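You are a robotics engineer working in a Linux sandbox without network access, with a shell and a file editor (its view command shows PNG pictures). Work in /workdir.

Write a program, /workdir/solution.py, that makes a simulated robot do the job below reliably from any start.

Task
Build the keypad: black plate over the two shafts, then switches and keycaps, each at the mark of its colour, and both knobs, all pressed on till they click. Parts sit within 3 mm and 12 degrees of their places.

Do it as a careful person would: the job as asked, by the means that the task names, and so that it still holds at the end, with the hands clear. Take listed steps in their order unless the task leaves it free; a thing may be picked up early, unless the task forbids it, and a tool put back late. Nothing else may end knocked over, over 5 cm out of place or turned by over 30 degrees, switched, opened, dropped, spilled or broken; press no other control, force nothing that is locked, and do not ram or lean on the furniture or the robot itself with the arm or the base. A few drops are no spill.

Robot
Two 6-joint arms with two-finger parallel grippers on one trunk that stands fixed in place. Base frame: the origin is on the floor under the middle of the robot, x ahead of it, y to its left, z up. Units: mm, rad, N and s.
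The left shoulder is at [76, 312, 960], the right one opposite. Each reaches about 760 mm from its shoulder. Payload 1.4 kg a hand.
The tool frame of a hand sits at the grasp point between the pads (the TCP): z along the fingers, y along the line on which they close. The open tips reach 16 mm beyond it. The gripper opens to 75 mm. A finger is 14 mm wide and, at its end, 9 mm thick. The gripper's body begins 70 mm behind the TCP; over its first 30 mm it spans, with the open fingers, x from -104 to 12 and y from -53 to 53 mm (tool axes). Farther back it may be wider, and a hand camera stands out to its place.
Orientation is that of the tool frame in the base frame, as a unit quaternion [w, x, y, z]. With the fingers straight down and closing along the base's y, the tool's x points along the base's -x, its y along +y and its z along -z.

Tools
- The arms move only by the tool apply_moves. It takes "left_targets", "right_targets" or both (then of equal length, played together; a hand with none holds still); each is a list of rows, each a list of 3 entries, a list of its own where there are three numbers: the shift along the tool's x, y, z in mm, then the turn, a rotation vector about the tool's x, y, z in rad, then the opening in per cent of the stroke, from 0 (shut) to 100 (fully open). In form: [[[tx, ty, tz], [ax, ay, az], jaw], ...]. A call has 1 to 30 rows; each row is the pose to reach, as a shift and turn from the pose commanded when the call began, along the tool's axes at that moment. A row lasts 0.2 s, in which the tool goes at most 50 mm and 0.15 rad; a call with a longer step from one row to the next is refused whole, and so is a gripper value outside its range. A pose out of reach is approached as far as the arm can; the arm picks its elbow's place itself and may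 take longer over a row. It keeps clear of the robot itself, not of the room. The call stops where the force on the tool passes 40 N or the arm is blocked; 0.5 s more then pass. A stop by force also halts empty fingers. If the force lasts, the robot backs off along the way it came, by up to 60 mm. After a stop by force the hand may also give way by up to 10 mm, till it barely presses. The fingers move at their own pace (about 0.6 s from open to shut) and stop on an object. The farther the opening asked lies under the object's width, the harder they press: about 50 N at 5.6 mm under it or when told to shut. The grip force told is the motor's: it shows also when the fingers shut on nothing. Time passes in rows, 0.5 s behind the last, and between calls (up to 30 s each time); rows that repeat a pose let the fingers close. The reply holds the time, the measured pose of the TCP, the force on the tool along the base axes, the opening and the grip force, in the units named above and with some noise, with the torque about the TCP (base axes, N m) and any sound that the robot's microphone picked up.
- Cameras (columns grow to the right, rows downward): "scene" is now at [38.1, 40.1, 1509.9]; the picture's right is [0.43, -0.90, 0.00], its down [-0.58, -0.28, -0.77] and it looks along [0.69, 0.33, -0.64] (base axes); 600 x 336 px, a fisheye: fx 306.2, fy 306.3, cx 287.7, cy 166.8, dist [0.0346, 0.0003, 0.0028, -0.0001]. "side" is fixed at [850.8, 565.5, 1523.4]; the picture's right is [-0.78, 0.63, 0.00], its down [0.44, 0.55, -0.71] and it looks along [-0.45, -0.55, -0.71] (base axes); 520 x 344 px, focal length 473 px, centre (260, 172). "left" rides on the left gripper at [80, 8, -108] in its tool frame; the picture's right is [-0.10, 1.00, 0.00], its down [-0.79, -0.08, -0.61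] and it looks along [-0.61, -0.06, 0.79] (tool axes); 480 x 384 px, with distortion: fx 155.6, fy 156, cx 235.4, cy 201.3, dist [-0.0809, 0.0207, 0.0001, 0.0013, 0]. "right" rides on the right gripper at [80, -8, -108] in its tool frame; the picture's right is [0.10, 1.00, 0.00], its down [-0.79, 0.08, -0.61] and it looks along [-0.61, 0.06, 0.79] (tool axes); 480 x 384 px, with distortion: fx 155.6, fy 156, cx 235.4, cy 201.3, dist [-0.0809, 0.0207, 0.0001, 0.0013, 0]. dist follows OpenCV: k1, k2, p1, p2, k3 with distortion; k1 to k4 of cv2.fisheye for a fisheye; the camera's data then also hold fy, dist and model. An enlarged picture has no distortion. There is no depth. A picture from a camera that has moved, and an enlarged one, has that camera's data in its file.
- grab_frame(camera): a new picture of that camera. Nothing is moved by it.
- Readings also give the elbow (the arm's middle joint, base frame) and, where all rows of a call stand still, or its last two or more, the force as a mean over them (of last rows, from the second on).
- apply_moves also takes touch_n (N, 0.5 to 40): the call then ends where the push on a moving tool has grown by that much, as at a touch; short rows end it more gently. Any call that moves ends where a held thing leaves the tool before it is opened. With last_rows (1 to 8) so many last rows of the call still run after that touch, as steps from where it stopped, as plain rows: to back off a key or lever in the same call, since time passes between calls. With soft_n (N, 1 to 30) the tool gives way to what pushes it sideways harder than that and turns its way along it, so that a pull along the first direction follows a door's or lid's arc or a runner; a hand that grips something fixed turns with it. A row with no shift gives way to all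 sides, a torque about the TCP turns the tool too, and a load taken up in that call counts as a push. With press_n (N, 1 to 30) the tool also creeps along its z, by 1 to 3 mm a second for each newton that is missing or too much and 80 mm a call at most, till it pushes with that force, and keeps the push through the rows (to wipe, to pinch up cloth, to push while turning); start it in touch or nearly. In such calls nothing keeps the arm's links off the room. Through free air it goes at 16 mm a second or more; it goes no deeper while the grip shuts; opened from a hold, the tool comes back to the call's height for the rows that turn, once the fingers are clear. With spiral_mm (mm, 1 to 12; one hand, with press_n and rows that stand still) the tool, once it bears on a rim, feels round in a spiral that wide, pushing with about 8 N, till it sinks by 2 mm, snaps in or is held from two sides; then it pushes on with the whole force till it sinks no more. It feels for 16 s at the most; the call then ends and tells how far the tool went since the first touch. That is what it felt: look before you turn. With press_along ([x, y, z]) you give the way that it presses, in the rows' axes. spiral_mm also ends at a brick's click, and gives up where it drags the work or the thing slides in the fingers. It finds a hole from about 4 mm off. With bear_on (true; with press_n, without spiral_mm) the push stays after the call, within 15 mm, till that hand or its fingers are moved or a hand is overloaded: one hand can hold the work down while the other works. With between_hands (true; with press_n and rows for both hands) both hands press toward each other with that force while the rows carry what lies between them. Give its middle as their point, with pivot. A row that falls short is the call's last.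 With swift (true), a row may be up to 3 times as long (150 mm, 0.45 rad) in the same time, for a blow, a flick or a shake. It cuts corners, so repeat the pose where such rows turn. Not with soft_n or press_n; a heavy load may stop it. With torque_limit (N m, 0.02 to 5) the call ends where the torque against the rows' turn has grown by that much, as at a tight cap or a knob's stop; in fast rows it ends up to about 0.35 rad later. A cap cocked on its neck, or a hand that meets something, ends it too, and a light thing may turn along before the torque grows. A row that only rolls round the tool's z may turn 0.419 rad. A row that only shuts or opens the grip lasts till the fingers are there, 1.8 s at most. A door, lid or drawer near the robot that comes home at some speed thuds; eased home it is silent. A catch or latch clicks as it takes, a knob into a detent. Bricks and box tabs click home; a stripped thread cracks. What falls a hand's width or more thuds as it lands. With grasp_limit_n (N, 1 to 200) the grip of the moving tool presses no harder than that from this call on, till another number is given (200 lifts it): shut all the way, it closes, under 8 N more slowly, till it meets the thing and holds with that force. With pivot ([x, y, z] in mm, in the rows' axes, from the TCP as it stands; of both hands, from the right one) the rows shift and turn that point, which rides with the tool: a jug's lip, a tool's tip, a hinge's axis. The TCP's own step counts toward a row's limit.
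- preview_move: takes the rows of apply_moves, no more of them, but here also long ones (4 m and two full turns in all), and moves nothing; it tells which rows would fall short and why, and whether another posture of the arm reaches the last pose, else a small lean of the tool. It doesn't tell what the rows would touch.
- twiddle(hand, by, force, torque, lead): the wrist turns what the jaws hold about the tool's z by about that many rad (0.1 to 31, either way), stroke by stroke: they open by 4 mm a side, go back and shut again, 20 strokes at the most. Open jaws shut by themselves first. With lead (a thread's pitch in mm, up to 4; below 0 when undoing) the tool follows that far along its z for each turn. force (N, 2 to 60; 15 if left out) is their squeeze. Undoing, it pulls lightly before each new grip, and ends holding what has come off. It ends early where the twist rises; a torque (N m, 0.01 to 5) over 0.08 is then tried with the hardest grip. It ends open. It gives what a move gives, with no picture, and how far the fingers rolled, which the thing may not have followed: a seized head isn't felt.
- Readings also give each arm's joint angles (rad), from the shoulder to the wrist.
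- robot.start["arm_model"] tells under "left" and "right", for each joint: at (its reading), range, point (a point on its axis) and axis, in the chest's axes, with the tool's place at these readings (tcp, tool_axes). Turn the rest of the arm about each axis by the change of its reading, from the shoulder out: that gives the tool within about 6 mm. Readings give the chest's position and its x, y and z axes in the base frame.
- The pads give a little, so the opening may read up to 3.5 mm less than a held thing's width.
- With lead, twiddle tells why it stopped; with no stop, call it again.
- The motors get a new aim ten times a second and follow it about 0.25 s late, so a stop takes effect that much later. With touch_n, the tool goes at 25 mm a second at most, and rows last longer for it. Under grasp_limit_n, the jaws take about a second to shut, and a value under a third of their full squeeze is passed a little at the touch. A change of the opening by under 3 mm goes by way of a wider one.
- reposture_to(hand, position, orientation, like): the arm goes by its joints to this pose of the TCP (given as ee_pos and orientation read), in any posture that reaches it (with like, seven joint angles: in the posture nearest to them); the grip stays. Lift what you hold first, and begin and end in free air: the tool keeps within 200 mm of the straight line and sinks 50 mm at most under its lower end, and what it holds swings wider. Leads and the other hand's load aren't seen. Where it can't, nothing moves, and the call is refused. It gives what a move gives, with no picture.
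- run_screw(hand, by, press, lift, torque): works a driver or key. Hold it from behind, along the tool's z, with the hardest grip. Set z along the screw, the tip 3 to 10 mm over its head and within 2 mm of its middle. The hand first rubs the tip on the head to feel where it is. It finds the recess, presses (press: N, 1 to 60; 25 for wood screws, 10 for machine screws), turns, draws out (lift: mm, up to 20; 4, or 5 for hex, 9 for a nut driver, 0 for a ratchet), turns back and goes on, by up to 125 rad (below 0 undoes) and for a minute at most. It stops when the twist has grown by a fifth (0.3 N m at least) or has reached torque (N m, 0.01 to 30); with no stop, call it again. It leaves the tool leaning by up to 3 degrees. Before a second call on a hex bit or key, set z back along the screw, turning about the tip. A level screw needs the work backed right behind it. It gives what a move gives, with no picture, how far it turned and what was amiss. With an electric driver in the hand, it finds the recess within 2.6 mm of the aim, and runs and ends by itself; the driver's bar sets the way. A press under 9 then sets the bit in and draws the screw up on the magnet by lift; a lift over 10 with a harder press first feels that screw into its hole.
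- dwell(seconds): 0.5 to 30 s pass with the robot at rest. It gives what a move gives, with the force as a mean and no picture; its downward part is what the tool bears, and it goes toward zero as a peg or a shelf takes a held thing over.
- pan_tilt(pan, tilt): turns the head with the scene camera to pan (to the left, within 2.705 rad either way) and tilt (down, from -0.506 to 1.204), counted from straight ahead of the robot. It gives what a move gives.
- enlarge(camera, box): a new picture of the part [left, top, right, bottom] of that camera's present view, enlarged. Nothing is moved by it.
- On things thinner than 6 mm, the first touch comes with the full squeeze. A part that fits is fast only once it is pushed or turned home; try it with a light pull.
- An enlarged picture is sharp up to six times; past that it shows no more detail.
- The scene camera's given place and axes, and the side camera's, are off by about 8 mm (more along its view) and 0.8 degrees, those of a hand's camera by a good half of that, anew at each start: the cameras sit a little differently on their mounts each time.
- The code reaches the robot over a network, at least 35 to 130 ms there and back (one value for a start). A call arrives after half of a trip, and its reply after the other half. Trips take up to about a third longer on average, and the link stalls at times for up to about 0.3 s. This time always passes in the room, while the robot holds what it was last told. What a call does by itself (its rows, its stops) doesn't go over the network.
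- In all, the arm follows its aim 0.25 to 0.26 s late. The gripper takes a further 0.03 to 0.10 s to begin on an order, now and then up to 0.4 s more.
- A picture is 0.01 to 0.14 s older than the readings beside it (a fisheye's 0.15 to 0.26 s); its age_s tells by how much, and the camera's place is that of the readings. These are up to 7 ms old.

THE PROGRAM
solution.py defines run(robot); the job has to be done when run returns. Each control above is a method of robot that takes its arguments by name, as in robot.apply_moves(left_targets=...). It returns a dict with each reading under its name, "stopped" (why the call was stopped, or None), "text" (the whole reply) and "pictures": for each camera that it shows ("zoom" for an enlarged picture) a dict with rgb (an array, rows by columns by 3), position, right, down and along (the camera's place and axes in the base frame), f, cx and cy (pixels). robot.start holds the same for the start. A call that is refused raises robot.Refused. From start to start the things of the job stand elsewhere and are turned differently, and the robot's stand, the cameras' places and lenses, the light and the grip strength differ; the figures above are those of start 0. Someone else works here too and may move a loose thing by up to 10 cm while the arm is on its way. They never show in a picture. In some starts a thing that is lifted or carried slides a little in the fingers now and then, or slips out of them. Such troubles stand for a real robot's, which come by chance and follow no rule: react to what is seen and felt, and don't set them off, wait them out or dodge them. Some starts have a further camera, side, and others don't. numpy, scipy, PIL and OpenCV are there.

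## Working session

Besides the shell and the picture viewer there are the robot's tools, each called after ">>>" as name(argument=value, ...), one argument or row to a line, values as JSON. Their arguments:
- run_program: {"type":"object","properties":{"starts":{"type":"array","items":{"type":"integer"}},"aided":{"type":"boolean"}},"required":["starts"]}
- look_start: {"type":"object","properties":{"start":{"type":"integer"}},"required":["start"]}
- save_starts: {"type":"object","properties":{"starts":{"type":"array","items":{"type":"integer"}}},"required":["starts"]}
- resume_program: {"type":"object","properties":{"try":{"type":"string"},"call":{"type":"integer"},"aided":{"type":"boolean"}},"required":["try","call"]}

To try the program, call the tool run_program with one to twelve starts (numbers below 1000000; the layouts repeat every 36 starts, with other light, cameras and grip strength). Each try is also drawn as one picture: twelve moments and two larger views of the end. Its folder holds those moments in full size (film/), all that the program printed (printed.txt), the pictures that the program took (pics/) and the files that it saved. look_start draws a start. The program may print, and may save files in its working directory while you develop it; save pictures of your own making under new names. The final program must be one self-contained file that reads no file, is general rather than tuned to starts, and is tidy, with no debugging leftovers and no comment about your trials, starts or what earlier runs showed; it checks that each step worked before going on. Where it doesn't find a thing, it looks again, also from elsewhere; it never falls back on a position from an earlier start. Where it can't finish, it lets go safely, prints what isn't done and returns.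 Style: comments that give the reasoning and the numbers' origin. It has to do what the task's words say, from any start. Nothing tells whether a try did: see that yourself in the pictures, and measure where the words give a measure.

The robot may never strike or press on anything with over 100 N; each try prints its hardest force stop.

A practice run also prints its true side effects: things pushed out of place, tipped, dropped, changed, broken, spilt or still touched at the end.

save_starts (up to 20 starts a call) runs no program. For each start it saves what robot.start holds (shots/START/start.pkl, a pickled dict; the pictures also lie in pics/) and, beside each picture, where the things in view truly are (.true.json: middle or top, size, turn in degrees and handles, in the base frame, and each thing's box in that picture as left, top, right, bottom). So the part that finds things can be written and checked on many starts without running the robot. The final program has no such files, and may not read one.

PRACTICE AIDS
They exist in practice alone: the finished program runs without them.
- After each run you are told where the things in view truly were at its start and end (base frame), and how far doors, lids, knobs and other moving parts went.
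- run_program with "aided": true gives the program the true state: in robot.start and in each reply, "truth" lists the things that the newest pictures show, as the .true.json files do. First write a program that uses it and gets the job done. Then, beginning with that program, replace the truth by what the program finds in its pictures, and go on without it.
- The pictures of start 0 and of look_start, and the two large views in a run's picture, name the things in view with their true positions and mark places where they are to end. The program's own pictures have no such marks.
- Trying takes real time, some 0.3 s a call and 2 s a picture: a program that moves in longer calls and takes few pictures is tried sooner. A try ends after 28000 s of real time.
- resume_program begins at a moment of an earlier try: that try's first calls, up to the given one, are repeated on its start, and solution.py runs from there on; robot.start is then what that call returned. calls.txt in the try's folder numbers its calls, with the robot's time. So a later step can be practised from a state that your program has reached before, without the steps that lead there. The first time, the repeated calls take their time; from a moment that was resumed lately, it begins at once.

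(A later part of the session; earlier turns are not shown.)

View /tmp/a.png

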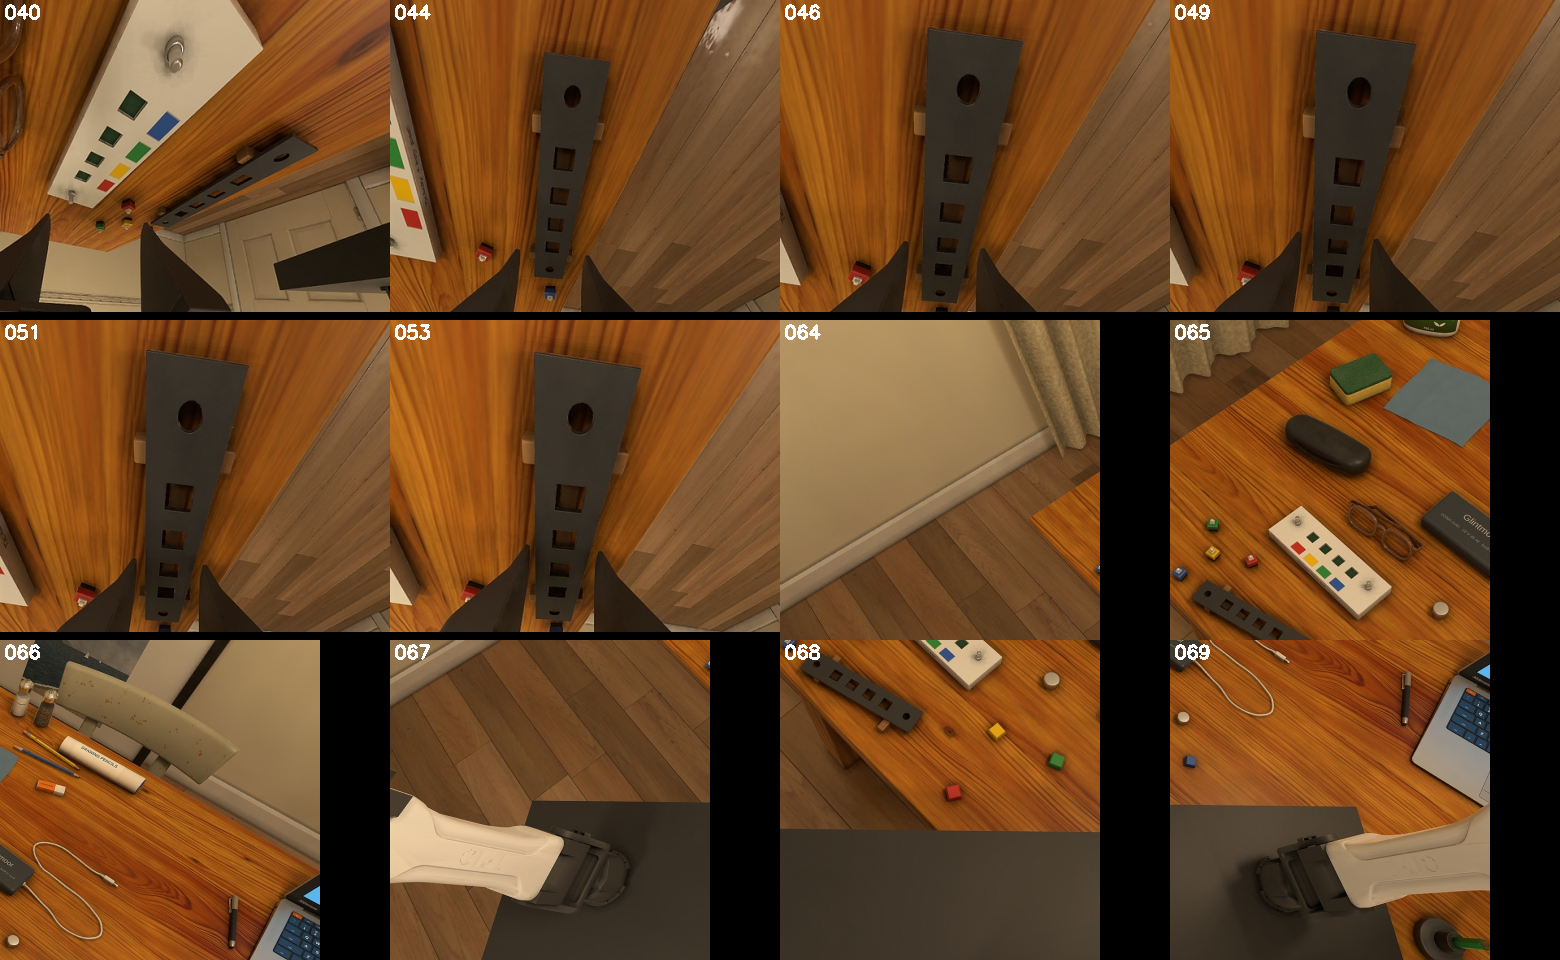

